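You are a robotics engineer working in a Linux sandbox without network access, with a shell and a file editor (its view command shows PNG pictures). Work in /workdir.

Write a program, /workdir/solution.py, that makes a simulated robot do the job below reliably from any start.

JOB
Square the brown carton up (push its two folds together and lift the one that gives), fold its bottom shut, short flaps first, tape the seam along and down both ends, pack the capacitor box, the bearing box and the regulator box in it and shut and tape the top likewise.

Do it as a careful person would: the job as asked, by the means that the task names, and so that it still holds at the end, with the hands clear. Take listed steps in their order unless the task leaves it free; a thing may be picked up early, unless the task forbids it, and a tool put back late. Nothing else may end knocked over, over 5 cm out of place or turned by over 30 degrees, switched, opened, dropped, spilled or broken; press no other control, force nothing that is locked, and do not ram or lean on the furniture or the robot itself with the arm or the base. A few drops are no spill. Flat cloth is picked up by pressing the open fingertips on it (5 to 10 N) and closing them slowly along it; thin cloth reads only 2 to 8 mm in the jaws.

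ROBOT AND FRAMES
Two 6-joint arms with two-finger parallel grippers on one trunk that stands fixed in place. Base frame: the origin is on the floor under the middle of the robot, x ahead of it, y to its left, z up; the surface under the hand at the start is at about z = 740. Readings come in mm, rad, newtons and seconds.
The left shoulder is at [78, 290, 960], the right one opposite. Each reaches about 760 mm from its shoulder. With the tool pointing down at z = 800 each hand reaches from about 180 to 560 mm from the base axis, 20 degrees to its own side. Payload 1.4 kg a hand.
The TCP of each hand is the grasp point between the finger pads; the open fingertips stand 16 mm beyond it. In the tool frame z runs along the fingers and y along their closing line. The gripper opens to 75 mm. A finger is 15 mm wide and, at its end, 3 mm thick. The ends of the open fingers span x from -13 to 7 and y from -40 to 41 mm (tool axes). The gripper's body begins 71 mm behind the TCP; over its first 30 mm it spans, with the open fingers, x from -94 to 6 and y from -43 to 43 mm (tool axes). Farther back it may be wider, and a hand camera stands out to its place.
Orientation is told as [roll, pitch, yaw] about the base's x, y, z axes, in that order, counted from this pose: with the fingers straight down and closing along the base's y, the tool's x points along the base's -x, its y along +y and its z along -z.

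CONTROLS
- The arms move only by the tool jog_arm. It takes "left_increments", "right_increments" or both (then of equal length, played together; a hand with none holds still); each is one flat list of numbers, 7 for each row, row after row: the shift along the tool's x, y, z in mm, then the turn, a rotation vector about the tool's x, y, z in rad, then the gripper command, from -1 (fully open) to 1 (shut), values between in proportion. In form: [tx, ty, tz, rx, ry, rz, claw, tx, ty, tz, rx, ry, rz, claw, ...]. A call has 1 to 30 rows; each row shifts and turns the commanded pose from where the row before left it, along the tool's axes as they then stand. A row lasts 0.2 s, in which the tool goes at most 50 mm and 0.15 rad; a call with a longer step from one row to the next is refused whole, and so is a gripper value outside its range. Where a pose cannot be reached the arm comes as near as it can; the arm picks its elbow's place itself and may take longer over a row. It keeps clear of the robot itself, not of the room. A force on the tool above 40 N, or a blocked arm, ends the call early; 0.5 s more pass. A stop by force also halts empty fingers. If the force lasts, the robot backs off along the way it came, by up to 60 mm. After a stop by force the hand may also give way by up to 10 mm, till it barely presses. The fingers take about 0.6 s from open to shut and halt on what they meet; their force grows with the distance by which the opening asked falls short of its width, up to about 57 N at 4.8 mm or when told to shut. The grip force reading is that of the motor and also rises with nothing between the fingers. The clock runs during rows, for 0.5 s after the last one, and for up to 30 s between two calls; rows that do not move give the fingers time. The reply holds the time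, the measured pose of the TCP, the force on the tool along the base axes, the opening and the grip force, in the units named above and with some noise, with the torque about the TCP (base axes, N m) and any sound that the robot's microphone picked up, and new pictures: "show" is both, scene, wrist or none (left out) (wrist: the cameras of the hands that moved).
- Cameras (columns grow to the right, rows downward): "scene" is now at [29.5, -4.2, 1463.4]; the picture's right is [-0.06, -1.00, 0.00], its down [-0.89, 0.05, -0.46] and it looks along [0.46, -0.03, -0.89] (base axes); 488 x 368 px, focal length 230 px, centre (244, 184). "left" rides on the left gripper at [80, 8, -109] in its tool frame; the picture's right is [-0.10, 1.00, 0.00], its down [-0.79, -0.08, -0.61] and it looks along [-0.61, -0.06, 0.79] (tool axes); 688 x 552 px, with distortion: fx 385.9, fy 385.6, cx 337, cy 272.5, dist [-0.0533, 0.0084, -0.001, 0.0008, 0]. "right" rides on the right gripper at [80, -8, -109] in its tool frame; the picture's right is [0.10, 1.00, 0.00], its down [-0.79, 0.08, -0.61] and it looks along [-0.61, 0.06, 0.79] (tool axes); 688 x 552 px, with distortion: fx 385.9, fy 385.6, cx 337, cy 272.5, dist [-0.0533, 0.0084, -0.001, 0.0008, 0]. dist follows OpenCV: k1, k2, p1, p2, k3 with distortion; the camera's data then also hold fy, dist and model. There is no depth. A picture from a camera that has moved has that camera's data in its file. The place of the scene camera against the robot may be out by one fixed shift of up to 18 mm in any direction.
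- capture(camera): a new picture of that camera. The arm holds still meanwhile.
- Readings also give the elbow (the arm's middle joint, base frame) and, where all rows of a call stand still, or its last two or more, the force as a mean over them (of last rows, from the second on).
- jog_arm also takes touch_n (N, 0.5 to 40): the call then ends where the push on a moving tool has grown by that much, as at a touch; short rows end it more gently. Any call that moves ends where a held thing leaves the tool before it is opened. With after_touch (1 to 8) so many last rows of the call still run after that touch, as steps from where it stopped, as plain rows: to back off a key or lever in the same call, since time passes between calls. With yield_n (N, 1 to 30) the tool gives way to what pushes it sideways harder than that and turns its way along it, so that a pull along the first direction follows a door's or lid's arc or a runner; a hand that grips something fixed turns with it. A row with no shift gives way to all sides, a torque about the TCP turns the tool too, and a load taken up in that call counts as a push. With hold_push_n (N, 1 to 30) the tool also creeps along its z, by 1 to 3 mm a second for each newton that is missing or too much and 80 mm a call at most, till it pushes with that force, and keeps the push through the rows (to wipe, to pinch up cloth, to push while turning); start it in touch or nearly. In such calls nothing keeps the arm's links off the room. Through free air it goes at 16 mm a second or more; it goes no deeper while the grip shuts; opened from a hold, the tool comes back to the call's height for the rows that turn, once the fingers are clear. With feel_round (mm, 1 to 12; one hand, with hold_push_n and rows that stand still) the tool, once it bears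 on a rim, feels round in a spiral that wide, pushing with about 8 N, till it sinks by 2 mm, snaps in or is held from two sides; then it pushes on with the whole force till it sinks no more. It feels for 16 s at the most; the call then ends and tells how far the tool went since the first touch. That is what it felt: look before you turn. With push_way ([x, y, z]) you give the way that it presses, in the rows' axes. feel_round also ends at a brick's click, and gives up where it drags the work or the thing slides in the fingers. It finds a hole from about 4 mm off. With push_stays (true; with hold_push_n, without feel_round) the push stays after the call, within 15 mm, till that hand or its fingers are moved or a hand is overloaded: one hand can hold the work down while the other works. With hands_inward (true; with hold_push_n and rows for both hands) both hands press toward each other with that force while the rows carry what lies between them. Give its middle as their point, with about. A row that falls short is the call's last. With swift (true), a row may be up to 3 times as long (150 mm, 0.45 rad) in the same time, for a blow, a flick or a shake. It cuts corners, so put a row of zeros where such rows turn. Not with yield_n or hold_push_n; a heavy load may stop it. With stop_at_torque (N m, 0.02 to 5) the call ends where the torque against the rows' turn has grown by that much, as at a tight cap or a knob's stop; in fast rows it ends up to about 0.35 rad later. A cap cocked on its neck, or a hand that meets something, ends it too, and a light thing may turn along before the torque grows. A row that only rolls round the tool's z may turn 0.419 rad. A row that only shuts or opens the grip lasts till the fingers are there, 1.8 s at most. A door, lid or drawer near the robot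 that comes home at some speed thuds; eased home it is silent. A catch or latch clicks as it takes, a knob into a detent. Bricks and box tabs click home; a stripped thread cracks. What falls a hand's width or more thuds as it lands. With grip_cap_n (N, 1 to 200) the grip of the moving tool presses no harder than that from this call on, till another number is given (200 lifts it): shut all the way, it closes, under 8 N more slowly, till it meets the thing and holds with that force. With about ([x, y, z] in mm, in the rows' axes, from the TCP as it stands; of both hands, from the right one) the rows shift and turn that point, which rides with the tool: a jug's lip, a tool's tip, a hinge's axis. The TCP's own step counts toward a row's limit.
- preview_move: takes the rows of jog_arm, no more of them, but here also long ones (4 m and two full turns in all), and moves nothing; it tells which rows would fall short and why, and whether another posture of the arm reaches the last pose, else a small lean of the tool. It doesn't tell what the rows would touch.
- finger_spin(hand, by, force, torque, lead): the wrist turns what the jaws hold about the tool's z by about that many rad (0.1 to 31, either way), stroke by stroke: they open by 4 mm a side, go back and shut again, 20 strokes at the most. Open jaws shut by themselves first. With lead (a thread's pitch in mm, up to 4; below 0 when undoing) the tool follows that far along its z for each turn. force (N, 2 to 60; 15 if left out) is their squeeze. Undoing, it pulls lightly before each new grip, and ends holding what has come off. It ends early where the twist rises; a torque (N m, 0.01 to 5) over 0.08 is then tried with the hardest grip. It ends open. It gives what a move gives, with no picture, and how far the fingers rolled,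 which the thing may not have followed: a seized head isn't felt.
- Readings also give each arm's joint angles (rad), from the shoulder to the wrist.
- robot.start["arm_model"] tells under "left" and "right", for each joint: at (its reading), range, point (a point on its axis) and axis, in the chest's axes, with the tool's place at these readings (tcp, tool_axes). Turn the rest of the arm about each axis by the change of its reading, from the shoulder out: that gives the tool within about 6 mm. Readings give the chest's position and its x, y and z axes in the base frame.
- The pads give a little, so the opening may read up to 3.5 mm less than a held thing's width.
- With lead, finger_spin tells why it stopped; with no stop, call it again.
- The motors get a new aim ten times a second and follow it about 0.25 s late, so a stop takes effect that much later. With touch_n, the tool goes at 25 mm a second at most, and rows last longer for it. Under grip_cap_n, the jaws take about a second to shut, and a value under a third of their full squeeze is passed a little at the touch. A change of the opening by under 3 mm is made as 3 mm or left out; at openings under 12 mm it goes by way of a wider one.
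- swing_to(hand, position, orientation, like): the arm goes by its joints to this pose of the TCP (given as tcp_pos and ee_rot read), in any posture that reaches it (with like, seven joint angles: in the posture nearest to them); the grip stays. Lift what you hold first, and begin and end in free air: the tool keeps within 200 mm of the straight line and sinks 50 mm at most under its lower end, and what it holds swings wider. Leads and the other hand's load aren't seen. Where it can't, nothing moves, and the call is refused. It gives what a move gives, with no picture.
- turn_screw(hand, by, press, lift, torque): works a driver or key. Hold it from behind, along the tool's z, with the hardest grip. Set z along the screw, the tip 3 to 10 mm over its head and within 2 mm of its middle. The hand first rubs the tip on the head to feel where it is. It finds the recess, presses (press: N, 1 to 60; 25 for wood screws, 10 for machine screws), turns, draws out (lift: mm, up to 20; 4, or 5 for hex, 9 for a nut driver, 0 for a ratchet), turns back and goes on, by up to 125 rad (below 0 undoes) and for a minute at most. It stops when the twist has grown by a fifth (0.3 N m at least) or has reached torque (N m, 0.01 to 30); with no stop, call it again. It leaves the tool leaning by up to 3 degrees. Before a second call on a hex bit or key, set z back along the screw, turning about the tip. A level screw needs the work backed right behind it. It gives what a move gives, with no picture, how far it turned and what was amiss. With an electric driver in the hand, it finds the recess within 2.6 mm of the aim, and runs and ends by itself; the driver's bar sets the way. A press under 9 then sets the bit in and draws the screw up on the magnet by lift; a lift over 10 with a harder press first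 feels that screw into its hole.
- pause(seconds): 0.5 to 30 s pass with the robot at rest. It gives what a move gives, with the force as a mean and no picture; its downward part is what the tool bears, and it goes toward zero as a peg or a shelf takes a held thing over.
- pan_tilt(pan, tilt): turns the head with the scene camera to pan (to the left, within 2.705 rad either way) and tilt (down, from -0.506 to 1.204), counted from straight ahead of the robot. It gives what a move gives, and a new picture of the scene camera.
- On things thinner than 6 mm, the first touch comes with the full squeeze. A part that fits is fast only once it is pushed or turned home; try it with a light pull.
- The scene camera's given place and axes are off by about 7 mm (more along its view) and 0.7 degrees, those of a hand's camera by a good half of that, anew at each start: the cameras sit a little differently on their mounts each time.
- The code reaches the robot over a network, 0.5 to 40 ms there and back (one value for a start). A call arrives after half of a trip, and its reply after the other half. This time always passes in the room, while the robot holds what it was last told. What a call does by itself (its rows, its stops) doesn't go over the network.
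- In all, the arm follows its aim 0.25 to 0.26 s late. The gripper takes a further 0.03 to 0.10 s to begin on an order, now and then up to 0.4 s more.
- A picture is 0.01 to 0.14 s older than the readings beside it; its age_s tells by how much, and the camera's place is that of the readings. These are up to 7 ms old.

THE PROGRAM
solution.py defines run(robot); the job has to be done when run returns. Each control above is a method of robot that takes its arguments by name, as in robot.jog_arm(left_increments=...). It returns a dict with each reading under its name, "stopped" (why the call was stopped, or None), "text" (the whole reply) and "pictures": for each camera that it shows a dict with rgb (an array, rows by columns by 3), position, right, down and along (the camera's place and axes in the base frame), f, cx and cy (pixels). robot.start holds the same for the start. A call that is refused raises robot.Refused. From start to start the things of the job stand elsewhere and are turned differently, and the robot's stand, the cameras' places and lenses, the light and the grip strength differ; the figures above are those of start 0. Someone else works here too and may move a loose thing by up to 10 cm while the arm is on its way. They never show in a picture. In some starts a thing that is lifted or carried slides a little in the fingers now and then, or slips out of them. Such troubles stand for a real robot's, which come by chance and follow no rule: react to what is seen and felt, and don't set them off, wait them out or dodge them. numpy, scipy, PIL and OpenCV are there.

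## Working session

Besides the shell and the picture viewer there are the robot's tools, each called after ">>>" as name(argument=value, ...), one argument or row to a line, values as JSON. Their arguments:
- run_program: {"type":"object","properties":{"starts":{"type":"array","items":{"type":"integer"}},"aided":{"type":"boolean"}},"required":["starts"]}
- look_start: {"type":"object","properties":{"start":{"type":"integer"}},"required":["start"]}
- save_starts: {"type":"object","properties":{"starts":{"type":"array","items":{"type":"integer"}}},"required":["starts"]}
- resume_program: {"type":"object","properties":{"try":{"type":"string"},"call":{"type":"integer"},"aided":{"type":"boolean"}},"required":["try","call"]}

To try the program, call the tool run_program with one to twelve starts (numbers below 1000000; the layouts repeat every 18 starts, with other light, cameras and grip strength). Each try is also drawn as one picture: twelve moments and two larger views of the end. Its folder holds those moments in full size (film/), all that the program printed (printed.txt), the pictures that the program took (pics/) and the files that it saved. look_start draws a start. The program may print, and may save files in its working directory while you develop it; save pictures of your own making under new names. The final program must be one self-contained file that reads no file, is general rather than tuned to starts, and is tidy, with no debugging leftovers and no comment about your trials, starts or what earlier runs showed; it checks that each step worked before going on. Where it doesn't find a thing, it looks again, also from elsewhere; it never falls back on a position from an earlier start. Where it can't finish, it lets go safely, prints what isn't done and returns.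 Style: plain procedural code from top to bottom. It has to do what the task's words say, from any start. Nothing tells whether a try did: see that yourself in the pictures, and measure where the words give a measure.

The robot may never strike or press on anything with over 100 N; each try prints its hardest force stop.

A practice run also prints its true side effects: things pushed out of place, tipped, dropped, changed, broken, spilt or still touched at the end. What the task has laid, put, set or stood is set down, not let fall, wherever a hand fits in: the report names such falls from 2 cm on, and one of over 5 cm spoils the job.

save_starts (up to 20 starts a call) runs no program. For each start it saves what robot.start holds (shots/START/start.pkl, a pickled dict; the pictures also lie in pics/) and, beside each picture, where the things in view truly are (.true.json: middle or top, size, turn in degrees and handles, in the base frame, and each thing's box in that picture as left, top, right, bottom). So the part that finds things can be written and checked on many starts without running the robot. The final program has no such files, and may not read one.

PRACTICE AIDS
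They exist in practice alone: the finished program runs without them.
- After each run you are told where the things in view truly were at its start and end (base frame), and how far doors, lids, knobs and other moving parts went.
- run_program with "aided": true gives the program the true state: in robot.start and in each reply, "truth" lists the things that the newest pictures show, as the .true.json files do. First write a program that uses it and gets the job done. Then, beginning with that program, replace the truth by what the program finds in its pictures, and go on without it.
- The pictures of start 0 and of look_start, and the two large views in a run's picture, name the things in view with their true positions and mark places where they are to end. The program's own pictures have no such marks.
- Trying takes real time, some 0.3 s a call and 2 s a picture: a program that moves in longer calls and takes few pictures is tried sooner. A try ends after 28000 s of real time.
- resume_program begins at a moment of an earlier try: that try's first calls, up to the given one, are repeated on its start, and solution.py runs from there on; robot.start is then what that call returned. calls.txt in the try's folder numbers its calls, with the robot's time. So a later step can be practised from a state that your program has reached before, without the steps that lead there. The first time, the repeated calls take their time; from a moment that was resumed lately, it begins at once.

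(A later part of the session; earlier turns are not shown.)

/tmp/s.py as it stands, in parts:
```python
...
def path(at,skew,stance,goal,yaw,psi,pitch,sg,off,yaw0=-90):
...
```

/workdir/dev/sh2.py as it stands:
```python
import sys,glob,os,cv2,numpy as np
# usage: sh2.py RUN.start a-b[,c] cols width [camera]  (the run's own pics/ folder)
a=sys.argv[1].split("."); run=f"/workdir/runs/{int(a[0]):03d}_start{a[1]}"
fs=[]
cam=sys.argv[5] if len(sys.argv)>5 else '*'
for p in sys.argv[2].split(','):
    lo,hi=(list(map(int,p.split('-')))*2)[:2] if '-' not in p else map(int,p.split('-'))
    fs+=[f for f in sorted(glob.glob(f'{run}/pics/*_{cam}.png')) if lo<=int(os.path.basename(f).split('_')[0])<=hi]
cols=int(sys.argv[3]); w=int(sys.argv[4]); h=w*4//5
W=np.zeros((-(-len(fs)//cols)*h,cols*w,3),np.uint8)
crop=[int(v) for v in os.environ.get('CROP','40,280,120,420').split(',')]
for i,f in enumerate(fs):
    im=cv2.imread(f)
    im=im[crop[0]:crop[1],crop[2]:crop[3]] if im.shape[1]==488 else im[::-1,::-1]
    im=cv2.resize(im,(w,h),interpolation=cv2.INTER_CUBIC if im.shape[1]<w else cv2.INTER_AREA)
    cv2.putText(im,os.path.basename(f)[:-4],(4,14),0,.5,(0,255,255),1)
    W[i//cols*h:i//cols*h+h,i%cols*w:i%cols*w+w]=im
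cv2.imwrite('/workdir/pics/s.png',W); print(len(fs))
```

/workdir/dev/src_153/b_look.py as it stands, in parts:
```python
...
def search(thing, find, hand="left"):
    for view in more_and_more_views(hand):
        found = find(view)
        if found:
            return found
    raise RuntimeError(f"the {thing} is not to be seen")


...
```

>>> run_program(
  starts=[208,209,210,211,212,213,214,215,216,217,218,219],
)

```text
start 208: the program ran to its end; ended at 970 s after 643 calls; force stops 0; side effects: none; picture: runs/153_start208/film.png
truly, at the start (base frame, mm): brown carton middle [290.0, -125.0, 742.0], turned -90.0 degrees; capacitor box middle [424.0, 26.0, 758.0], turned -12.0 degrees; brown carton inside top [245.0, -125.0, 818.0], turned -90.0 degrees; bearing box middle [283.0, 155.0, 754.0], turned -90.0 degrees; regulator box middle [427.0, 170.0, 762.0], turned -36.0 degrees; brown carton back wall middle [290.0, -275.0, 751.0], turned to 178.0 degrees (shut 90.0, open 0.0); brown carton back top flap middle [379.0, -275.0, 751.0], turned to 0.0 degrees (shut 90.0, open 0.0); brown carton left wall middle [290.0, -90.0, 748.0], turned to 2.0 degrees (shut 90.0, open 0.0); brown carton left top flap middle [375.0, -90.0, 748.0], turned to 0.0 degrees (shut 90.0, open 0.0); brown carton back bottom flap middle [201.0, -275.0, 751.0], turned to 0.0 degrees (shut 90.0, open 0.0); brown carton front top flap middle [379.0, -125.0, 742.0], turned to 0.0 degrees (shut 90.0, open 0.0); brown carton left bottom flap middle [205.0, -90.0, 748.0], turned to 0.0 degrees (shut 90.0, open 0.0); brown carton front bottom flap middle [201.0, -125.0, 742.0], turned to 0.0 degrees (shut 90.0, open 0.0); carton leaflet middle [669.0,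 -200.0, 873.0], turned -90.0 degrees; red tape gun middle [304.0, -566.0, 769.0], turned 10.0 degrees
truly, at the end (base frame, mm): brown carton middle [511.0, -74.0, 792.0], turned -88.0 degrees; red tape gun middle [295.0, -562.0, 769.0], turned 14.0 degrees; brown carton left wall middle [431.0, 35.0, 792.0], turned to 89.7 degrees (shut 90.0, open 0.0)
truly, parts that move: brown carton back wall turns from 90 (shut) to 0 (open) degrees: 178 at the start, 45 to 178 on the way, 90.3 at the end; brown carton back top flap turns from 90 (shut) to 0 (open) degrees: 0 at the start, -8.1 to 90.6 on the way, 90.5 at the end; brown carton left wall turns from 90 (shut) to 0 (open) degrees: 2 at the start, 2 to 135 on the way, 89.7 at the end; brown carton left top flap turns from 90 (shut) to 0 (open) degrees: 0 at the start, -0.6 to 172 on the way, 93.5 at the end; brown carton back bottom flap turns from 90 (shut) to 0 (open) degrees: 0 at the start, -5.3 to 90.5 on the way, 90.1 at the end; brown carton front top flap turns from 90 (shut) to 0 (open) degrees: 0 at the start, -3.5 to 90.1 on the way, 90 at the end; brown carton left bottom flap turns from 90 (shut) to 0 (open) degrees: 0 at the start, 0 to 172 on the way, 91.9 at the end; brown carton front bottom flap turns from 90 (shut) to 0 (open) degrees: 0 at the start, -12.3 to 90.6 on the way, 90.2 at the end
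The carton is packed, shut and taped.

start 209: the program ran to its end; ended at 1322 s after 909 calls; force stops 1, the hardest at 40 N; side effects: none; picture: runs/153_start209/film.png
truly, at the start (base frame, mm): brown carton middle [340.0, -143.0, 742.0], turned -88.0 degrees; capacitor box middle [232.0, 101.0, 758.0], turned -39.0 degrees; brown carton inside top [296.0, -145.0, 818.0], turned -88.0 degrees; bearing box middle [504.0, 117.0, 754.0], turned 130.0 degrees; regulator box middle [437.0, 233.0, 762.0], turned -48.0 degrees; brown carton left wall middle [339.0, -108.0, 748.0], turned to 2.0 degrees (shut 90.0, open 0.0); brown carton left bottom flap middle [254.0, -112.0, 748.0], turned to 0.0 degrees (shut 90.0, open 0.0); brown carton front bottom flap middle [251.0, -147.0, 742.0], turned to 0.0 degrees (shut 90.0, open 0.0); brown carton left top flap middle [423.0, -105.0, 748.0], turned to 0.0 degrees (shut 90.0, open 0.0); brown carton front top flap middle [429.0, -140.0, 742.0], turned to 0.0 degrees (shut 90.0, open 0.0); brown carton back wall middle [346.0, -293.0, 751.0], turned to 178.0 degrees (shut 90.0, open 0.0); brown carton back bottom flap middle [258.0, -297.0, 751.0], turned to 0.0 degrees (shut 90.0, open 0.0); brown carton back top flap middle [435.0, -289.0, 751.0], turned to 0.0 degrees (shut 90.0, open 0.0); carton leaflet middle [710.0, -177.0, 873.0], turned -77.0 degrees
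truly, at the end (base frame, mm): brown carton middle [506.0, -61.0, 792.0], turned -87.0 degrees; red tape gun middle [364.0, -560.0, 769.0], turned -1.0 degrees; brown carton left wall middle [424.0, 44.0, 792.0], turned to 87.4 degrees (shut 90.0, open 0.0); brown carton left top flap middle [428.0, 6.0, 836.0], turned to 94.9 degrees (shut 90.0, open 0.0)
truly, parts that move: brown carton left wall turns from 90 (shut) to 0 (open) degrees: 2 at the start, 2 to 135 on the way, 87.4 at the end; brown carton left bottom flap turns from 90 (shut) to 0 (open) degrees: 0 at the start, 0 to 172 on the way, 89.7 at the end; brown carton front bottom flap turns from 90 (shut) to 0 (open) degrees: 0 at the start, -6.7 to 90.3 on the way, 90 at the end; brown carton left top flap turns from 90 (shut) to 0 (open) degrees: 0 at the start, 0 to 172 on the way, 94.9 at the end; brown carton front top flap turns from 90 (shut) to 0 (open) degrees: 0 at the start, -6.4 to 90.4 on the way, 90.4 at the end; brown carton back wall turns from 90 (shut) to 0 (open) degrees: 178 at the start, 45 to 178 on the way, 92.6 at the end; brown carton back bottom flap turns from 90 (shut) to 0 (open) degrees: 0 at the start, -11.5 to 90.3 on the way, 90 at the end; brown carton back top flap turns from 90 (shut) to 0 (open) degrees: 0 at the start, -2.9 to 90.4 on the way, 90.3 at the end
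The carton is packed, shut and taped.

start 210: the program ran to its end; ended at 881 s after 613 calls; force stops 0; side effects: none; picture: runs/153_start210/film.png
truly, at the start (base frame, mm): brown carton middle [437.0, -228.0, 742.0], turned -83.0 degrees; capacitor box middle [405.0, -35.0, 758.0], turned -55.0 degrees; brown carton inside top [393.0, -233.0, 818.0], turned -83.0 degrees; bearing box middle [550.0, -30.0, 754.0], turned -40.0 degrees; regulator box middle [605.0, 69.0, 762.0], turned -153.0 degrees; brown carton left bottom flap middle [349.0, -203.0, 748.0], turned to 0.0 degrees (shut 90.0, open 0.0); brown carton front bottom flap middle [349.0, -239.0, 742.0], turned to 0.0 degrees (shut 90.0, open 0.0); brown carton back bottom flap middle [367.0, -387.0, 751.0], turned to 0.0 degrees (shut 90.0, open 0.0); brown carton left wall middle [433.0, -193.0, 748.0], turned to 2.0 degrees (shut 90.0, open 0.0); brown carton back wall middle [455.0, -377.0, 751.0], turned to 178.0 degrees (shut 90.0, open 0.0); brown carton left top flap middle [517.0, -183.0, 748.0], turned to 0.0 degrees (shut 90.0, open 0.0); brown carton front top flap middle [525.0, -217.0, 742.0], turned to 0.0 degrees (shut 90.0, open 0.0); brown carton back top flap middle [543.0, -366.0, 751.0], turned to 0.0 degrees (shut 90.0, open 0.0)
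truly, at the end (base frame, mm): red tape gun middle [489.0, -635.0, 769.0], turned 3.0 degrees; brown carton left wall middle [440.0, 31.0, 792.0], turned to 88.3 degrees (shut 90.0, open 0.0)
truly, parts that move: brown carton left bottom flap turns from 90 (shut) to 0 (open) degrees: 0 at the start, 0 to 166.6 on the way, 89.7 at the end; brown carton front bottom flap turns from 90 (shut) to 0 (open) degrees: 0 at the start, -12.4 to 90.4 on the way, 90.1 at the end; brown carton back bottom flap turns from 90 (shut) to 0 (open) degrees: 0 at the start, -6.6 to 90.4 on the way, 90.2 at the end; brown carton left wall turns from 90 (shut) to 0 (open) degrees: 2 at the start, 2 to 135 on the way, 88.3 at the end; brown carton back wall turns from 90 (shut) to 0 (open) degrees: 178 at the start, 45 to 178 on the way, 91.7 at the end; brown carton left top flap turns from 90 (shut) to 0 (open) degrees: 0 at the start, -1.7 to 166 on the way, 91.7 at the end; brown carton front top flap turns from 90 (shut) to 0 (open) degrees: 0 at the start, -6.1 to 90.4 on the way, 90.3 at the end; brown carton back top flap turns from 90 (shut) to 0 (open) degrees: 0 at the start, -9.2 to 90.5 on the way, 90.5 at the end
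The carton is packed, shut and taped.

start 211: the program ran to its end; ended at 1110 s after 727 calls; force stops 0; side effects: none; picture: runs/153_start211/film.png
truly, at the start (base frame, mm): brown carton middle [468.0, -87.0, 742.0], turned -102.0 degrees; capacitor box middle [257.0, 167.0, 758.0], turned -68.0 degrees; brown carton inside top [425.0, -78.0, 818.0], turned -102.0 degrees; bearing box middle [605.0, 115.0, 754.0], turned -73.0 degrees; regulator box middle [409.0, 190.0, 762.0], turned 120.0 degrees; brown carton back bottom flap middle [350.0, -215.0, 751.0], turned to 0.0 degrees (shut 90.0, open 0.0); brown carton back wall middle [437.0, -234.0, 751.0], turned to 178.0 degrees (shut 90.0, open 0.0); brown carton front bottom flap middle [381.0, -69.0, 742.0], turned to 0.0 degrees (shut 90.0, open 0.0); brown carton left bottom flap middle [392.0, -35.0, 748.0], turned to 0.0 degrees (shut 90.0, open 0.0); brown carton left wall middle [475.0, -53.0, 748.0], turned to 2.0 degrees (shut 90.0, open 0.0); brown carton back top flap middle [524.0, -252.0, 751.0], turned to 0.0 degrees (shut 90.0, open 0.0); brown carton front top flap middle [555.0, -106.0, 742.0], turned to 0.0 degrees (shut 90.0, open 0.0); brown carton left top flap middle [559.0, -70.0, 748.0], turned to 0.0 degrees (shut 90.0, open 0.0); red tape gun middle [404.0, -566.0, 769.0], turned 10.0 degrees; carton leaflet middle [769.0, -200.0, 873.0], turned -90.0 degrees
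truly, at the end (base frame, mm): brown carton middle [505.0, -63.0, 792.0], turned -88.0 degrees; red tape gun middle [415.0, -569.0, 769.0], turned 11.0 degrees; brown carton left wall middle [425.0, 43.0, 792.0], turned to 87.4 degrees (shut 90.0, open 0.0); brown carton left top flap middle [428.0, 5.0, 836.0], turned to 95.0 degrees (shut 90.0, open 0.0)
truly, parts that move: brown carton back bottom flap turns from 90 (shut) to 0 (open) degrees: 0 at the start, -5.4 to 90.4 on the way, 90.2 at the end; brown carton back wall turns from 90 (shut) to 0 (open) degrees: 178 at the start, 45 to 178 on the way, 92.6 at the end; brown carton front bottom flap turns from 90 (shut) to 0 (open) degrees: 0 at the start, -5.2 to 90.4 on the way, 90 at the end; brown carton left bottom flap turns from 90 (shut) to 0 (open) degrees: 0 at the start, 0 to 172 on the way, 90.6 at the end; brown carton left wall turns from 90 (shut) to 0 (open) degrees: 2 at the start, 2 to 135 on the way, 87.4 at the end; brown carton back top flap turns from 90 (shut) to 0 (open) degrees: 0 at the start, -4.1 to 90.4 on the way, 90.4 at the end; brown carton front top flap turns from 90 (shut) to 0 (open) degrees: 0 at the start, -5.3 to 90.5 on the way, 90.4 at the end; brown carton left top flap turns from 90 (shut) to 0 (open) degrees: 0 at the start, 0 to 172 on the way, 95 at the end
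The carton is packed, shut and taped.

start 212: the program ran to its end; ended at 990 s after 655 calls; force stops 0; side effects: none; picture: runs/153_start212/film.png
truly, at the start (base frame, mm): brown carton middle [417.0, -188.0, 742.0], turned -61.0 degrees; capacitor box middle [414.0, 105.0, 758.0], turned -90.0 degrees; brown carton inside top [378.0, -210.0, 818.0], turned -61.0 degrees; bearing box middle [513.0, 166.0, 754.0], turned 126.0 degrees; regulator box middle [618.0, -21.0, 762.0], turned -139.0 degrees; brown carton left bottom flap middle [325.0, -199.0, 748.0], turned to 0.0 degrees (shut 90.0, open 0.0); brown carton front bottom flap middle [339.0, -231.0, 742.0], turned to 0.0 degrees (shut 90.0, open 0.0); brown carton left wall middle [400.0, -158.0, 748.0], turned to 2.0 degrees (shut 90.0, open 0.0); brown carton back bottom flap middle [412.0, -362.0, 751.0], turned to 0.0 degrees (shut 90.0, open 0.0); brown carton left top flap middle [474.0, -116.0, 748.0], turned to 0.0 degrees (shut 90.0, open 0.0); brown carton back wall middle [489.0, -319.0, 751.0], turned to 178.0 degrees (shut 90.0, open 0.0); brown carton front top flap middle [495.0, -145.0, 742.0], turned to 0.0 degrees (shut 90.0, open 0.0); brown carton back top flap middle [567.0, -276.0, 751.0], turned to 0.0 degrees (shut 90.0, open 0.0)
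truly, at the end (base frame, mm): brown carton middle [507.0, -65.0, 792.0], turned -89.0 degrees; red tape gun middle [463.0, -620.0, 769.0], turned 1.0 degrees; brown carton left wall middle [429.0, 43.0, 792.0], turned to 87.4 degrees (shut 90.0, open 0.0); brown carton left top flap middle [431.0, 5.0, 834.0], turned to 97.2 degrees (shut 90.0, open 0.0)
truly, parts that move: brown carton left bottom flap turns from 90 (shut) to 0 (open) degrees: 0 at the start, 0 to 172 on the way, 90 at the end; brown carton front bottom flap turns from 90 (shut) to 0 (open) degrees: 0 at the start, -8 to 90.4 on the way, 90 at the end; brown carton left wall turns from 90 (shut) to 0 (open) degrees: 2 at the start, 2 to 135 on the way, 87.4 at the end; brown carton back bottom flap turns from 90 (shut) to 0 (open) degrees: 0 at the start, -5.2 to 90.4 on the way, 90.1 at the end; brown carton left top flap turns from 90 (shut) to 0 (open) degrees: 0 at the start, 0 to 172 on the way, 97.2 at the end; brown carton back wall turns from 90 (shut) to 0 (open) degrees: 178 at the start, 45 to 178 on the way, 92.6 at the end; brown carton front top flap turns from 90 (shut) to 0 (open) degrees: 0 at the start, -4.9 to 90.5 on the way, 90.5 at the end; brown carton back top flap turns from 90 (shut) to 0 (open) degrees: 0 at the start, -4.4 to 90.5 on the way, 90.4 at the end
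The carton is packed, shut and taped.

start 213: the program ran to its end; ended at 955 s after 637 calls; force stops 0; side effects: none; picture: runs/153_start213/film.png
truly, at the start (base frame, mm): brown carton middle [350.0, 5.0, 742.0], turned -85.0 degrees; capacitor box middle [532.0, 264.0, 758.0], turned 0.0 degrees; brown carton inside top [306.0, 2.0, 818.0], turned -85.0 degrees; bearing box middle [614.0, 100.0, 754.0], turned 90.0 degrees; regulator box middle [438.0, 223.0, 762.0], turned 109.0 degrees; brown carton front bottom flap middle [262.0, -2.0, 742.0], turned to 0.0 degrees (shut 90.0, open 0.0); brown carton left bottom flap middle [263.0, 33.0, 748.0], turned to 0.0 degrees (shut 90.0, open 0.0); brown carton back bottom flap middle [274.0, -151.0, 751.0], turned to 0.0 degrees (shut 90.0, open 0.0); brown carton left wall middle [348.0, 40.0, 748.0], turned to 2.0 degrees (shut 90.0, open 0.0); brown carton back wall middle [362.0, -144.0, 751.0], turned to 178.0 degrees (shut 90.0, open 0.0); brown carton front top flap middle [439.0, 12.0, 742.0], turned to 0.0 degrees (shut 90.0, open 0.0); brown carton left top flap middle [432.0, 47.0, 748.0], turned to 0.0 degrees (shut 90.0, open 0.0); brown carton back top flap middle [451.0, -137.0, 751.0], turned to 0.0 degrees (shut 90.0, open 0.0)
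truly, at the end (base frame, mm): brown carton middle [510.0, -63.0, 792.0], turned -87.0 degrees; red tape gun middle [529.0, -495.0, 769.0], turned 26.0 degrees; brown carton left wall middle [427.0, 41.0, 792.0], turned to 87.4 degrees (shut 90.0, open 0.0); brown carton left top flap middle [431.0, 3.0, 836.0], turned to 94.9 degrees (shut 90.0, open 0.0)
truly, parts that move: brown carton front bottom flap turns from 90 (shut) to 0 (open) degrees: 0 at the start, -6.4 to 90.4 on the way, 90 at the end; brown carton left bottom flap turns from 90 (shut) to 0 (open) degrees: 0 at the start, 0 to 172 on the way, 91.7 at the end; brown carton back bottom flap turns from 90 (shut) to 0 (open) degrees: 0 at the start, -5.9 to 90.4 on the way, 90.1 at the end; brown carton left wall turns from 90 (shut) to 0 (open) degrees: 2 at the start, 2 to 135 on the way, 87.4 at the end; brown carton back wall turns from 90 (shut) to 0 (open) degrees: 178 at the start, 45 to 178 on the way, 92.6 at the end; brown carton front top flap turns from 90 (shut) to 0 (open) degrees: 0 at the start, -5.5 to 90.5 on the way, 90.4 at the end; brown carton left top flap turns from 90 (shut) to 0 (open) degrees: 0 at the start, 0 to 172 on the way, 94.9 at the end; brown carton back top flap turns from 90 (shut) to 0 (open) degrees: 0 at the start, -5 to 90.5 on the way, 90.4 at the end
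The carton is packed, shut and taped.

start 214: the program ran to its end; ended at 914 s after 610 calls; force stops 0; side effects: none; picture: runs/153_start214/film.png
truly, at the start (base frame, mm): brown carton middle [375.0, -67.0, 742.0], turned -87.0 degrees; capacitor box middle [365.0, 196.0, 758.0], turned -130.0 degrees; brown carton inside top [330.0, -69.0, 818.0], turned -87.0 degrees; bearing box middle [471.0, 190.0, 754.0], turned 100.0 degrees; regulator box middle [423.0, 92.0, 762.0], turned 172.0 degrees; brown carton back wall middle [382.0, -217.0, 751.0], turned to 178.0 degrees (shut 90.0, open 0.0); brown carton back bottom flap middle [293.0, -221.0, 751.0], turned to 0.0 degrees (shut 90.0, open 0.0); brown carton back top flap middle [471.0, -213.0, 751.0], turned to 0.0 degrees (shut 90.0, open 0.0); brown carton front bottom flap middle [286.0, -72.0, 742.0], turned to 0.0 degrees (shut 90.0, open 0.0); brown carton left wall middle [373.0, -32.0, 748.0], turned to 2.0 degrees (shut 90.0, open 0.0); brown carton left bottom flap middle [288.0, -36.0, 748.0], turned to 0.0 degrees (shut 90.0, open 0.0); brown carton front top flap middle [463.0, -63.0, 742.0], turned to 0.0 degrees (shut 90.0, open 0.0); brown carton left top flap middle [458.0, -28.0, 748.0], turned to 0.0 degrees (shut 90.0, open 0.0); red tape gun middle [374.0, -470.0, 769.0], turned 10.0 degrees; carton leaflet middle [748.0, -53.0, 873.0], turned -87.0 degrees
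truly, at the end (base frame, mm): red tape gun middle [376.0, -478.0, 769.0], turned 10.0 degrees; brown carton left wall middle [437.0, 33.0, 792.0], turned to 87.4 degrees (shut 90.0, open 0.0)
truly, parts that move: brown carton back wall turns from 90 (shut) to 0 (open) degrees: 178 at the start, 45 to 178 on the way, 92.6 at the end; brown carton back bottom flap turns from 90 (shut) to 0 (open) degrees: 0 at the start, -5.4 to 90.4 on the way, 90 at the end; brown carton back top flap turns from 90 (shut) to 0 (open) degrees: 0 at the start, -8.8 to 90.5 on the way, 90.4 at the end; brown carton front bottom flap turns from 90 (shut) to 0 (open) degrees: 0 at the start, -10 to 90.3 on the way, 90.2 at the end; brown carton left wall turns from 90 (shut) to 0 (open) degrees: 2 at the start, 2 to 135 on the way, 87.4 at the end; brown carton left bottom flap turns from 90 (shut) to 0 (open) degrees: 0 at the start, 0 to 168.8 on the way, 89.8 at the end; brown carton front top flap turns from 90 (shut) to 0 (open) degrees: 0 at the start, -5.7 to 90.4 on the way, 90.3 at the end; brown carton left top flap turns from 90 (shut) to 0 (open) degrees: 0 at the start, -3.3 to 168.2 on the way, 90.7 at the end
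The carton is packed, shut and taped.

start 215: the program ran to its end; ended at 988 s after 639 calls; force stops 0; side effects: none; picture: runs/153_start215/film.png
truly, at the start (base frame, mm): brown carton middle [290.0, -25.0, 742.0], turned -90.0 degrees; capacitor box middle [392.0, 158.0, 758.0], turned -68.0 degrees; brown carton inside top [245.0, -25.0, 818.0], turned -90.0 degrees; bearing box middle [414.0, 297.0, 754.0], turned 44.0 degrees; regulator box middle [501.0, 176.0, 762.0], turned 169.0 degrees; brown carton left wall middle [290.0, 10.0, 748.0], turned to 2.0 degrees (shut 90.0, open 0.0); brown carton left bottom flap middle [205.0, 10.0, 748.0], turned to 0.0 degrees (shut 90.0, open 0.0); brown carton front bottom flap middle [201.0, -25.0, 742.0], turned to 0.0 degrees (shut 90.0, open 0.0); brown carton back wall middle [290.0, -175.0, 751.0], turned to 178.0 degrees (shut 90.0, open 0.0); brown carton left top flap middle [375.0, 10.0, 748.0], turned to 0.0 degrees (shut 90.0, open 0.0); brown carton front top flap middle [379.0, -25.0, 742.0], turned to 0.0 degrees (shut 90.0, open 0.0); brown carton back bottom flap middle [201.0, -175.0, 751.0], turned to 0.0 degrees (shut 90.0, open 0.0); brown carton back top flap middle [379.0, -175.0, 751.0], turned to 0.0 degrees (shut 90.0, open 0.0); carton leaflet middle [669.0, -100.0, 873.0], turned -90.0 degrees
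truly, at the end (base frame, mm): brown carton middle [507.0, -61.0, 792.0], turned -86.0 degrees; red tape gun middle [304.0, -468.0, 769.0], turned 6.0 degrees; brown carton left wall middle [422.0, 42.0, 792.0], turned to 87.4 degrees (shut 90.0, open 0.0); brown carton left top flap middle [426.0, 4.0, 835.0], turned to 96.1 degrees (shut 90.0, open 0.0)
truly, parts that move: brown carton left wall turns from 90 (shut) to 0 (open) degrees: 2 at the start, 2 to 134.5 on the way, 87.4 at the end; brown carton left bottom flap turns from 90 (shut) to 0 (open) degrees: 0 at the start, 0 to 172 on the way, 96.3 at the end; brown carton front bottom flap turns from 90 (shut) to 0 (open) degrees: 0 at the start, -5.1 to 90.5 on the way, 90.3 at the end; brown carton back wall turns from 90 (shut) to 0 (open) degrees: 178 at the start, 45.5 to 178 on the way, 92.6 at the end; brown carton left top flap turns from 90 (shut) to 0 (open) degrees: 0 at the start, -1.8 to 172 on the way, 96.1 at the end; brown carton front top flap turns from 90 (shut) to 0 (open) degrees: 0 at the start, -5.9 to 90.5 on the way, 90.5 at the end; brown carton back bottom flap turns from 90 (shut) to 0 (open) degrees: 0 at the start, -5.3 to 90.4 on the way, 90.2 at the end; brown carton back top flap turns from 90 (shut) to 0 (open) degrees: 0 at the start, -5.6 to 90.5 on the way, 90.4 at the end
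The carton is packed, shut and taped.

start 216: the program ran to its end; ended at 932 s after 610 calls; force stops 0; side effects: none; picture: runs/153_start216/film.png
truly, at the start (base frame, mm): brown carton middle [332.0, -89.0, 742.0], turned -85.0 degrees; capacitor box middle [369.0, 84.0, 758.0], turned -72.0 degrees; brown carton inside top [288.0, -93.0, 818.0], turned -85.0 degrees; bearing box middle [536.0, 183.0, 754.0], turned 44.0 degrees; regulator box middle [416.0, 187.0, 762.0], turned 102.0 degrees; brown carton back wall middle [346.0, -238.0, 751.0], turned to 178.0 degrees (shut 90.0, open 0.0); brown carton back top flap middle [434.0, -230.0, 751.0], turned to 0.0 degrees (shut 90.0, open 0.0); brown carton left wall middle [329.0, -54.0, 748.0], turned to 2.0 degrees (shut 90.0, open 0.0); brown carton front top flap middle [421.0, -81.0, 742.0], turned to 0.0 degrees (shut 90.0, open 0.0); brown carton back bottom flap middle [257.0, -246.0, 751.0], turned to 0.0 degrees (shut 90.0, open 0.0); brown carton left top flap middle [414.0, -46.0, 748.0], turned to 0.0 degrees (shut 90.0, open 0.0); brown carton front bottom flap middle [244.0, -97.0, 742.0], turned to 0.0 degrees (shut 90.0, open 0.0); brown carton left bottom flap middle [245.0, -62.0, 748.0], turned to 0.0 degrees (shut 90.0, open 0.0); red tape gun middle [426.0, -434.0, 769.0], turned 14.0 degrees; carton leaflet middle [723.0, -225.0, 873.0], turned -96.0 degrees
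truly, at the end (base frame, mm): brown carton middle [505.0, -64.0, 792.0], turned -88.0 degrees; red tape gun middle [431.0, -433.0, 769.0], turned 10.0 degrees; brown carton left wall middle [424.0, 42.0, 792.0], turned to 87.4 degrees (shut 90.0, open 0.0); brown carton left top flap middle [427.0, 4.0, 836.0], turned to 94.9 degrees (shut 90.0, open 0.0)
truly, parts that move: brown carton back wall turns from 90 (shut) to 0 (open) degrees: 178 at the start, 45 to 178 on the way, 92.6 at the end; brown carton back top flap turns from 90 (shut) to 0 (open) degrees: 0 at the start, -6.5 to 90.4 on the way, 90.3 at the end; brown carton left wall turns from 90 (shut) to 0 (open) degrees: 2 at the start, 2 to 135 on the way, 87.4 at the end; brown carton front top flap turns from 90 (shut) to 0 (open) degrees: 0 at the start, -6.1 to 90.5 on the way, 90.4 at the end; brown carton back bottom flap turns from 90 (shut) to 0 (open) degrees: 0 at the start, -5.9 to 90.3 on the way, 90 at the end; brown carton left top flap turns from 90 (shut) to 0 (open) degrees: 0 at the start, -1.6 to 172 on the way, 94.9 at the end; brown carton front bottom flap turns from 90 (shut) to 0 (open) degrees: 0 at the start, -5.3 to 90.4 on the way, 90 at the end; brown carton left bottom flap turns from 90 (shut) to 0 (open) degrees: 0 at the start, 0 to 172 on the way, 91.7 at the end
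The carton is packed, shut and taped.

start 217: the program ran to its end; ended at 977 s after 683 calls; force stops 0; side effects: none; picture: runs/153_start217/film.png
truly, at the start (base frame, mm): brown carton middle [445.0, -152.0, 742.0], turned -88.0 degrees; capacitor box middle [353.0, 257.0, 758.0], turned 151.0 degrees; brown carton inside top [401.0, -153.0, 818.0], turned -88.0 degrees; bearing box middle [486.0, 185.0, 754.0], turned -122.0 degrees; regulator box middle [378.0, 42.0, 762.0], turned 155.0 degrees; brown carton front bottom flap middle [356.0, -155.0, 742.0], turned to 0.0 degrees (shut 90.0, open 0.0); brown carton back bottom flap middle [361.0, -304.0, 751.0], turned to 0.0 degrees (shut 90.0, open 0.0); brown carton left bottom flap middle [359.0, -119.0, 748.0], turned to 0.0 degrees (shut 90.0, open 0.0); brown carton back wall middle [450.0, -301.0, 751.0], turned to 178.0 degrees (shut 90.0, open 0.0); brown carton left wall middle [444.0, -116.0, 748.0], turned to 2.0 degrees (shut 90.0, open 0.0); brown carton front top flap middle [534.0, -149.0, 742.0], turned to 0.0 degrees (shut 90.0, open 0.0); brown carton back top flap middle [539.0, -298.0, 751.0], turned to 0.0 degrees (shut 90.0, open 0.0); brown carton left top flap middle [529.0, -114.0, 748.0], turned to 0.0 degrees (shut 90.0, open 0.0); red tape gun middle [467.0, -522.0, 769.0], turned 9.0 degrees
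truly, at the end (base frame, mm): brown carton middle [518.0, -71.0, 792.0], turned -88.0 degrees; red tape gun middle [472.0, -529.0, 769.0], turned 11.0 degrees; brown carton left wall middle [438.0, 36.0, 792.0], turned to 88.0 degrees (shut 90.0, open 0.0); brown carton right wall middle [445.0, -188.0, 792.0], turned to 88.0 degrees (shut 90.0, open 0.0)
truly, parts that move: brown carton front bottom flap turns from 90 (shut) to 0 (open) degrees: 0 at the start, -8.5 to 90.3 on the way, 90.1 at the end; brown carton back bottom flap turns from 90 (shut) to 0 (open) degrees: 0 at the start, -5.8 to 90.5 on the way, 90.1 at the end; brown carton left bottom flap turns from 90 (shut) to 0 (open) degrees: 0 at the start, 0 to 164.9 on the way, 89.7 at the end; brown carton back wall turns from 90 (shut) to 0 (open) degrees: 178 at the start, 45 to 178 on the way, 92 at the end; brown carton left wall turns from 90 (shut) to 0 (open) degrees: 2 at the start, 2 to 135 on the way, 88 at the end; brown carton front top flap turns from 90 (shut) to 0 (open) degrees: 0 at the start, -5.4 to 90.4 on the way, 90.4 at the end; brown carton back top flap turns from 90 (shut) to 0 (open) degrees: 0 at the start, -6 to 90.5 on the way, 90.4 at the end; brown carton left top flap turns from 90 (shut) to 0 (open) degrees: 0 at the start, 0 to 164.5 on the way, 91.3 at the end
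The carton is packed, shut and taped.

start 218: the program ran to its end; ended at 981 s after 656 calls; force stops 0; side effects: none; picture: runs/153_start218/film.png
truly, at the start (base frame, mm): brown carton middle [472.0, -201.0, 742.0], turned -88.0 degrees; capacitor box middle [511.0, -22.0, 758.0], turned 82.0 degrees; brown carton inside top [428.0, -202.0, 818.0], turned -88.0 degrees; bearing box middle [266.0, 55.0, 754.0], turned 83.0 degrees; regulator box middle [365.0, -45.0, 762.0], turned -175.0 degrees; brown carton front bottom flap middle [384.0, -203.0, 742.0], turned to 0.0 degrees (shut 90.0, open 0.0); brown carton left bottom flap middle [386.0, -168.0, 748.0], turned to 0.0 degrees (shut 90.0, open 0.0); brown carton back bottom flap middle [388.0, -353.0, 751.0], turned to 0.0 degrees (shut 90.0, open 0.0); brown carton left wall middle [471.0, -166.0, 748.0], turned to 2.0 degrees (shut 90.0, open 0.0); brown carton back wall middle [476.0, -351.0, 751.0], turned to 178.0 degrees (shut 90.0, open 0.0); brown carton left top flap middle [556.0, -163.0, 748.0], turned to 0.0 degrees (shut 90.0, open 0.0); brown carton front top flap middle [561.0, -198.0, 742.0], turned to 0.0 degrees (shut 90.0, open 0.0); brown carton back top flap middle [565.0, -348.0, 751.0], turned to 0.0 degrees (shut 90.0, open 0.0); red tape gun middle [414.0, -621.0, 769.0], turned 24.0 degrees; carton leaflet middle [745.0, -143.0, 873.0], turned -100.0 degrees
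truly, at the end (base frame, mm): brown carton middle [511.0, -76.0, 792.0], turned -90.0 degrees; red tape gun middle [411.0, -612.0, 769.0], turned 28.0 degrees; brown carton left wall middle [434.0, 34.0, 792.0], turned to 88.6 degrees (shut 90.0, open 0.0)
truly, parts that move: brown carton front bottom flap turns from 90 (shut) to 0 (open) degrees: 0 at the start, -8.8 to 90.4 on the way, 90.1 at the end; brown carton left bottom flap turns from 90 (shut) to 0 (open) degrees: 0 at the start, 0 to 168 on the way, 89.8 at the end; brown carton back bottom flap turns from 90 (shut) to 0 (open) degrees: 0 at the start, -5.1 to 90.4 on the way, 90.2 at the end; brown carton left wall turns from 90 (shut) to 0 (open) degrees: 2 at the start, 2 to 135 on the way, 88.6 at the end; brown carton back wall turns from 90 (shut) to 0 (open) degrees: 178 at the start, 45 to 178 on the way, 91.4 at the end; brown carton left top flap turns from 90 (shut) to 0 (open) degrees: 0 at the start, 0 to 168.2 on the way, 91.5 at the end; brown carton front top flap turns from 90 (shut) to 0 (open) degrees: 0 at the start, -3 to 90.1 on the way, 90 at the end; brown carton back top flap turns from 90 (shut) to 0 (open) degrees: 0 at the start, -9.3 to 90.5 on the way, 90.4 at the end
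The carton is packed, shut and taped.

start 219: the program ran to its end; ended at 847 s after 591 calls; force stops 0; side effects: none; picture: runs/153_start219/film.png
truly, at the start (base frame, mm): brown carton middle [525.0, -205.0, 742.0], turned -103.0 degrees; capacitor box middle [516.0, -5.0, 758.0], turned 11.0 degrees; brown carton inside top [482.0, -195.0, 818.0], turned -103.0 degrees; bearing box middle [303.0, -87.0, 754.0], turned 14.0 degrees; regulator box middle [454.0, 195.0, 762.0], turned -26.0 degrees; brown carton back bottom flap middle [405.0, -331.0, 751.0], turned to 0.0 degrees (shut 90.0, open 0.0); brown carton front bottom flap middle [439.0, -185.0, 742.0], turned to 0.0 degrees (shut 90.0, open 0.0); brown carton left bottom flap middle [451.0, -152.0, 748.0], turned to 0.0 degrees (shut 90.0, open 0.0); brown carton right bottom flap middle [400.0, -366.0, 744.0], turned to -0.0 degrees (shut 90.0, open 0.0); brown carton back wall middle [491.0, -351.0, 751.0], turned to 178.0 degrees (shut 90.0, open 0.0); brown carton left wall middle [533.0, -171.0, 748.0], turned to 2.0 degrees (shut 90.0, open 0.0); brown carton back top flap middle [578.0, -372.0, 751.0], turned to 0.0 degrees (shut 90.0, open 0.0); brown carton front top flap middle [612.0, -226.0, 742.0], turned to 0.0 degrees (shut 90.0, open 0.0); brown carton left top flap middle [616.0, -191.0, 748.0], turned to 0.0 degrees (shut 90.0, open 0.0)
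truly, at the end (base frame, mm): brown carton middle [512.0, -70.0, 792.0], turned -91.0 degrees; red tape gun middle [480.0, -611.0, 769.0], turned -5.0 degrees; brown carton left wall middle [436.0, 40.0, 792.0], turned to 87.4 degrees (shut 90.0, open 0.0); brown carton left top flap middle [438.0, 2.0, 838.0], turned to 91.2 degrees (shut 90.0, open 0.0)
truly, parts that move: brown carton back bottom flap turns from 90 (shut) to 0 (open) degrees: 0 at the start, -4.8 to 90.4 on the way, 90.1 at the end; brown carton front bottom flap turns from 90 (shut) to 0 (open) degrees: 0 at the start, -6.4 to 90.3 on the way, 90.1 at the end; brown carton left bottom flap turns from 90 (shut) to 0 (open) degrees: 0 at the start, 0 to 172 on the way, 89.8 at the end; brown carton right bottom flap turns from 90 (shut) to 0 (open) degrees: -0 at the start, -0 to 158.1 on the way, 89.7 at the end; brown carton back wall turns from 90 (shut) to 0 (open) degrees: 178 at the start, 46.8 to 178 on the way, 92.6 at the end; brown carton left wall turns from 90 (shut) to 0 (open) degrees: 2 at the start, 2 to 133.2 on the way, 87.4 at the end; brown carton back top flap turns from 90 (shut) to 0 (open) degrees: 0 at the start, -4.7 to 90.4 on the way, 90.4 at the end; brown carton front top flap turns from 90 (shut) to 0 (open) degrees: 0 at the start, -6.2 to 90.4 on the way, 90.3 at the end
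The carton is packed, shut and taped.
```

```bash
cd /workdir; cat dev/verify.py; python3 dev/verify.py 153
```

```text
import cv2,glob,sys,re,numpy as np
def hsv(f): return cv2.cvtColor(cv2.imread(f),cv2.COLOR_BGR2HSV).astype(int)
def cnt(h,mid,sp,s): return int(((abs(h[...,0]*2-mid)<sp)&(h[...,1]>s)&(h[...,2]>25)).sum())
tiles=[]
for d in sorted(glob.glob(f'runs/{sys.argv[1]}_start*')):
    fs=sorted(glob.glob(d+'/pics/*.png')); seq=''.join(re.search(r'_(\w)\w*\.png',f.split('/')[-1])[1] for f in fs)
    # longest run of scene pictures = slide back, turn over, stand up
    m=max(re.finditer('s+',seq),key=lambda m:len(m[0]))
    bottom=fs[m.start()+8]
    # last left picture before the next right picture = last box sighted in the carton
    r=seq.index('r',m.end()); packed=fs[seq.rindex('l',0,r)]
    inside=fs[seq.rindex('l',0,r)+1]
    end=[f for f in fs if 'scene' in f][-1]
    a=cv2.resize(cv2.imread(bottom)[90:230,150:330],(245,190)); b=cv2.resize(cv2.imread(packed),(245,190)); c=cv2.resize(cv2.imread(end)[70:290,140:470],(285,190))
    cv2.putText(a,d[-3:],(3,15),0,.55,(0,0,255),2)
    tiles.append(np.hstack([a,b,c]))
cv2.imwrite('pics/s.png',np.vstack([np.hstack(tiles[i:i+2]) for i in range(0,len(tiles),2)]))
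```

View /workdir/pics/s.png

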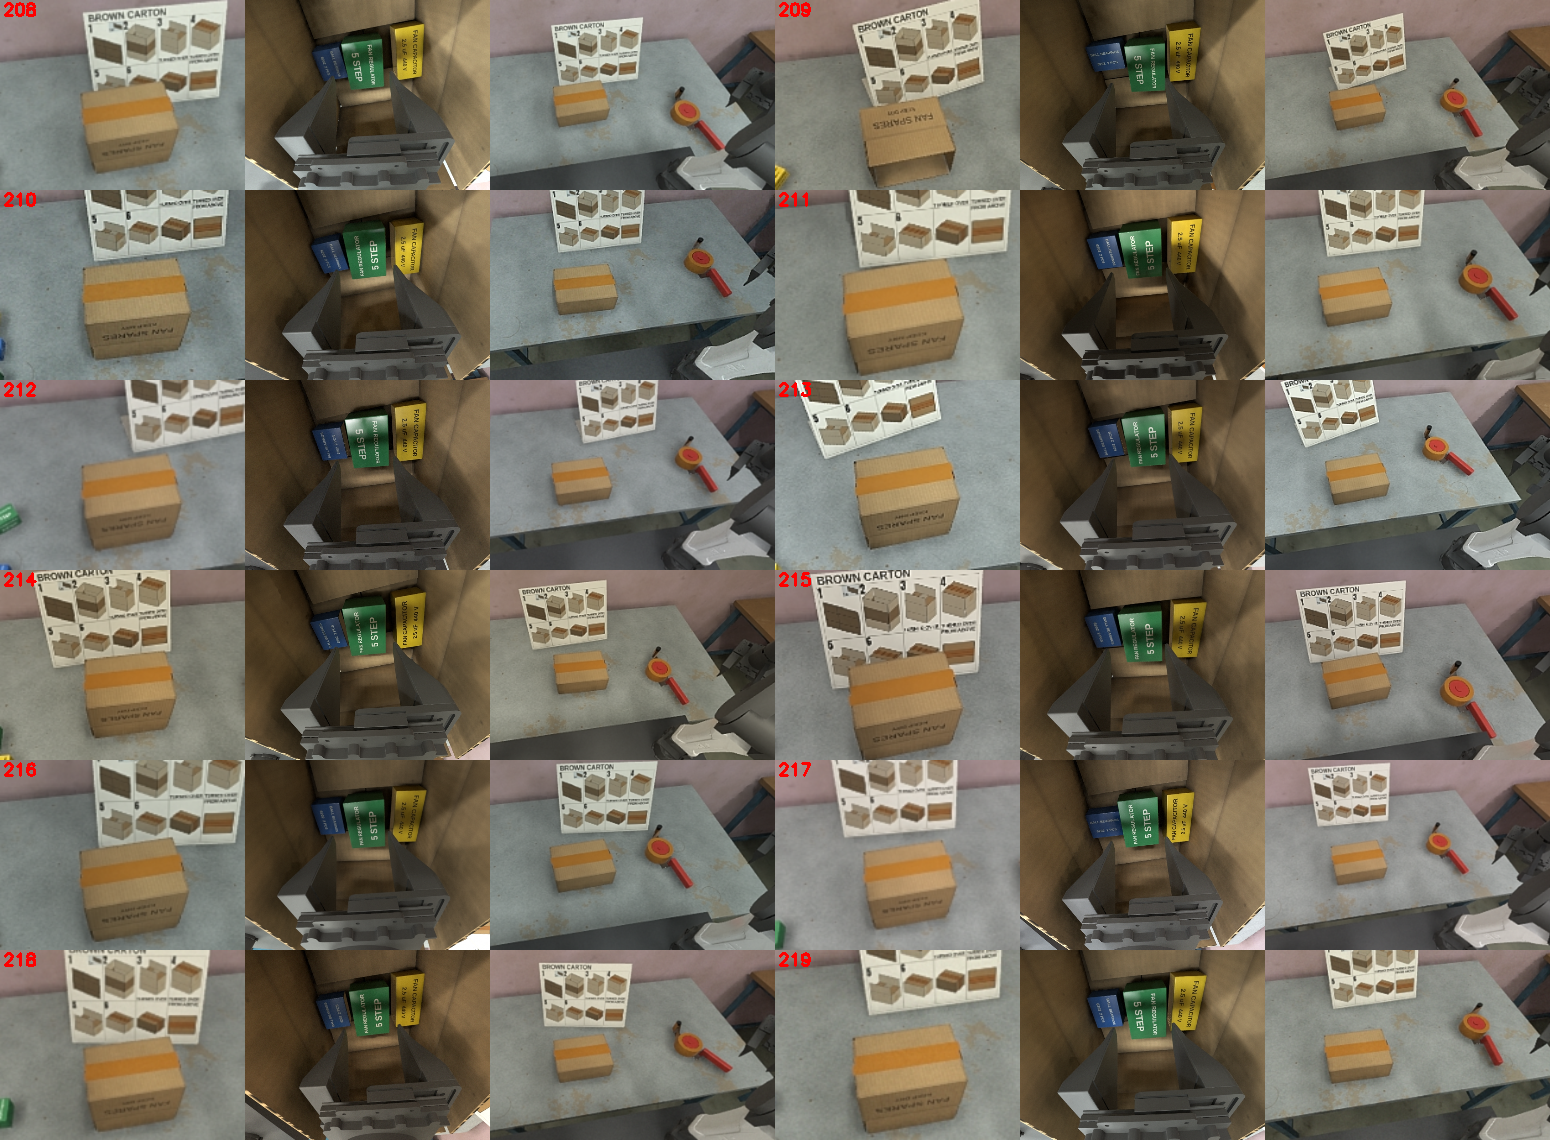

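```bash
cd /workdir; cat > dev/tails.py <<'E'
import cv2,glob,sys,re,os,numpy as np
tiles=[]
for d in sorted(glob.glob(f'runs/{sys.argv[1]}_start*')):
    fs=sorted(glob.glob(d+'/pics/*.png'),key=lambda f:int(os.path.basename(f).split('_')[0])); seq=''.join(re.search(r'_(\w)\w*\.png',f.split('/')[-1])[1] for f in fs)
    m=max(re.finditer('s+',seq),key=lambda m:len(m[0]))
    r=seq.index('r',m.end()); l=seq.index('l',r); last=seq.rindex('l')
    ims=[cv2.imread(fs[r])[::-1,::-1][150:,120:620],cv2.imread(fs[l])[::-1,::-1][150:,70:570],cv2.imread(fs[last+3])[100:240,200:360],cv2.imread(fs[last+1])[100:240,200:360]]
    ims=[cv2.resize(i,(160,130),interpolation=cv2.INTER_AREA) for i in ims[:3]]
    cv2.putText(ims[0],d[-3:],(3,15),0,.55,(0,0,255),2); tiles.append(np.hstack(ims))
cv2.imwrite('pics/t.png',np.vstack([np.hstack(tiles[i:i+3]) for i in range(0,len(tiles),3)]))
E
python3 dev/tails.py 153; ls runs/153_start209/pics | grep png | sort -n | sed 's/.png//;s/_scene//;s/_left/L/;s/_right/R/' | tr '\n' ' '; for s in 208 210 211 212 213 214 215 216 217 218 219; do echo; echo -n "$s "; ls runs/153_start$s/pics | grep png | sort -n | sed 's/.png//;s/.*_scene/./;s/.*_left/L/;s/.*_right/R/' | tr -d '\n'; done
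```

```text
000L 000R 000 002 003 005 007 009 010L 011R 012 013 014 015 017L 020L 029L 034L 042L 046L 054 055 058 076 077 080 090 091 093 097 099R 101R 122 123 125 129 131R 133R 159 160 162 166 168L 191 192 194R 202 204R 220 222R 229 231 241 243 253 262 263 265 269 270 272R 280 281L 289 290L 292 324 360 361 365 367R 374 376R 383 385R 392 394R 401 403R 410 412R 419 420L 428 429L 431 458 485 486 501 503R 510 511 513 517 518 519 521 525 526 527 529 537 538 539 541 542 544L 547L 551 553L 559L 562 563 565 567 569L 572L 580L 583 585L 587L 591 593L 600L 603 604 606 608 610L 613L 623L 631L 634 636L 638L 642 644L 675 676 678 680 682L 685L 688 690L 692L 696 698L 704L 707 709 713 715R 734 735 737 741 743L 763 764 766R 772 774 783 785 794 802 803 805 809 810 812R 828 830 832R 839 840 842 846 847 849R 856 857L 866 867L 869 896 917 918 925 926 928 932 933 935R 942 
208 LR......LR....LLLL.LLLL..........RR....L..R.R..........R.L.L....................LL.LL....LLLL.LL.LL....LLLL.LL.LL...R....L..R..........R.L.L.........R.
210 LR......LR.....LLLLLL..........RR....L..R.R......L.L....................LL.LL....LLL.LL..LL..LL.LL.LL....LLL.LL.LL...R....L..R......L.L.........R.
211 LR......LR....LLLLLL..........RR....L..R.R..........R.L.L.......R.R.L.L....................LL.LL....LLL.LL.LL....LLL.LL.LL...R....L..R..........R.L.L.........R.
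212 LR......LR....LLLL.LL..........RR....RR....L..R.R..........R.L.L....................LL.LL....LLL.LL.LL....LLL.LL.LL...R....L..R..........R.L.L.........R.
213 LR......LR....LLLL.LLLL..........RR....L..R.R..........R.L.L....................LL.LL....LLL.LL.LL....LLL.LL.LL...R....L..R..........R.L.L.........R.
214 LR......LR....LLLLLL..........RR....L....R..R.R..........R.L.L....................LL.LL....LLL.LL.LL....LLL.LL.LL...R....L..R......L.L.........R.
215 LR......LR....LLLL..........RR....L..R.R............R.L.L....................LL.LL....LLL.LL.LL....LLL.LL.LL...R....L..R............R.L.L.........R.
216 LR......LR....LLLLLL..........RR....L..R.R..........R.L.L....................LL.LL....LLL.LL.LL....LLL.LL.LL...R....L..R..........R.L.L.........R.
217 LR......LR....LL.LLLLLL..........RR....L....R..R.R......L.L....................LL.LL....LLL.LL.LL....LLLLLL.LL.LL...R....L..R..........R.L.L.........R.
218 LR......LR....LLLLLL..........RR....L....R..R.R..........R.L.L....................LL.LL....LLL.LL....LL.LL.LL....LLL.LL.LL...R....L..R..........R.L.L.........R.
219 LR......LR....LLLLLL..........RR....RR....L..R.R......L.L....................LL.LL....LLL.LL.LL....LLL.LL.LL...R....L..R......L.L.........R.
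```

View /workdir/pics/t.png

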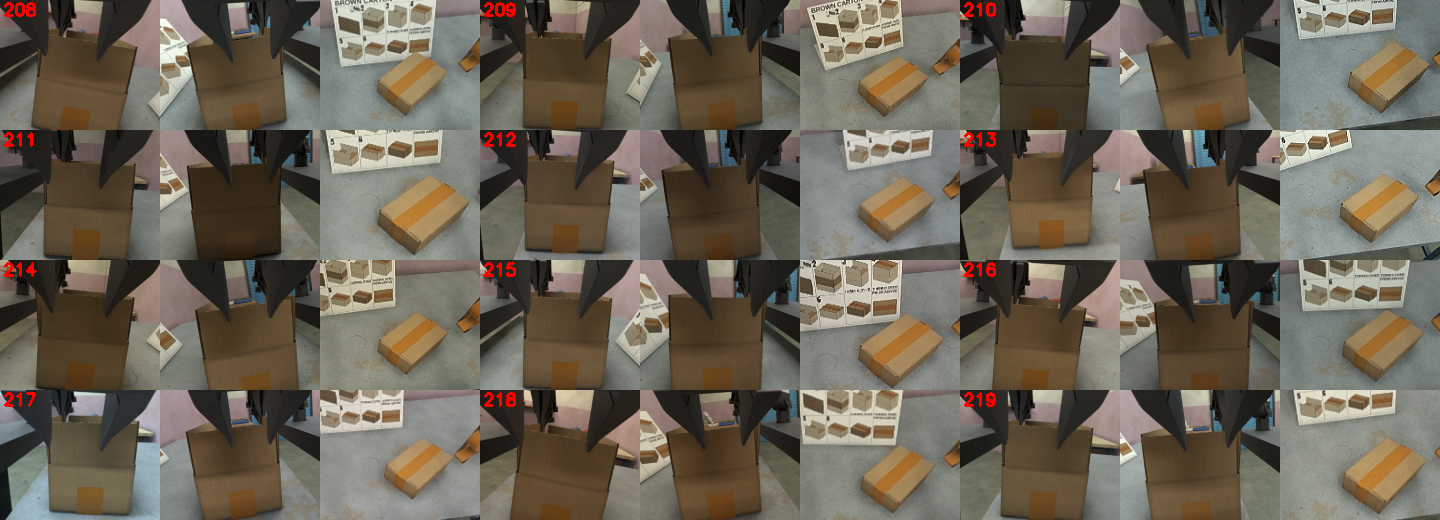

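```bash
cd /workdir; CROP=80,270,170,410 python3 dev/sh2.py 139.209 324,360,361,374,383,485,517,644,675,682,698,704,810,828 7 190; cp pics/s.png /tmp/a.png; ls runs/153_start211/pics | grep png | sort -n | sed 's/.png//;s/_scene//;s/_left/L/;s/_right/R/' | awk '$1+0>215 && $1+0<420' | tr '\n' ' ' | tee /tmp/l; L=$(tr ' ' '\n' < /tmp/l | grep -v '[LR]' | head -14 | tr '\n' ',' | sed 's/,$//'); CROP=80,270,170,410 python3 dev/sh2.py 153.211 $L 7 190; cp pics/s.png /tmp/b.png;  CROP=80,270,170,410 python3 dev/sh2.py 153.209 324,360,361,374,383,485,517,644,675,682,698,704,810,828 7 190; python3 -c "
import cv2,numpy as np
cv2.imwrite('pics/s.png',np.vstack([cv2.imread('pics/s.png'),cv2.imread('/tmp/b.png')]))"
```

```text
217 221 222 224R 232 233L 241 242L 244 275 316 317 322 326 330 332R 339 341R 348 349L 358 359L 361 387 412 413 14
14Traceback (most recent call last):
  File "/workdir/dev/sh2.py", line 18, in <module>
    cv2.imwrite('/workdir/pics/s.png',W); print(len(fs))
    ~~~~~~~~~~~^^^^^^^^^^^^^^^^^^^^^^^^^
cv2.error: OpenCV(4.12.0) /io/opencv/modules/imgcodecs/src/loadsave.cpp:1146: error: (-215:Assertion failed) !_img.empty() in function 'imwrite'
```

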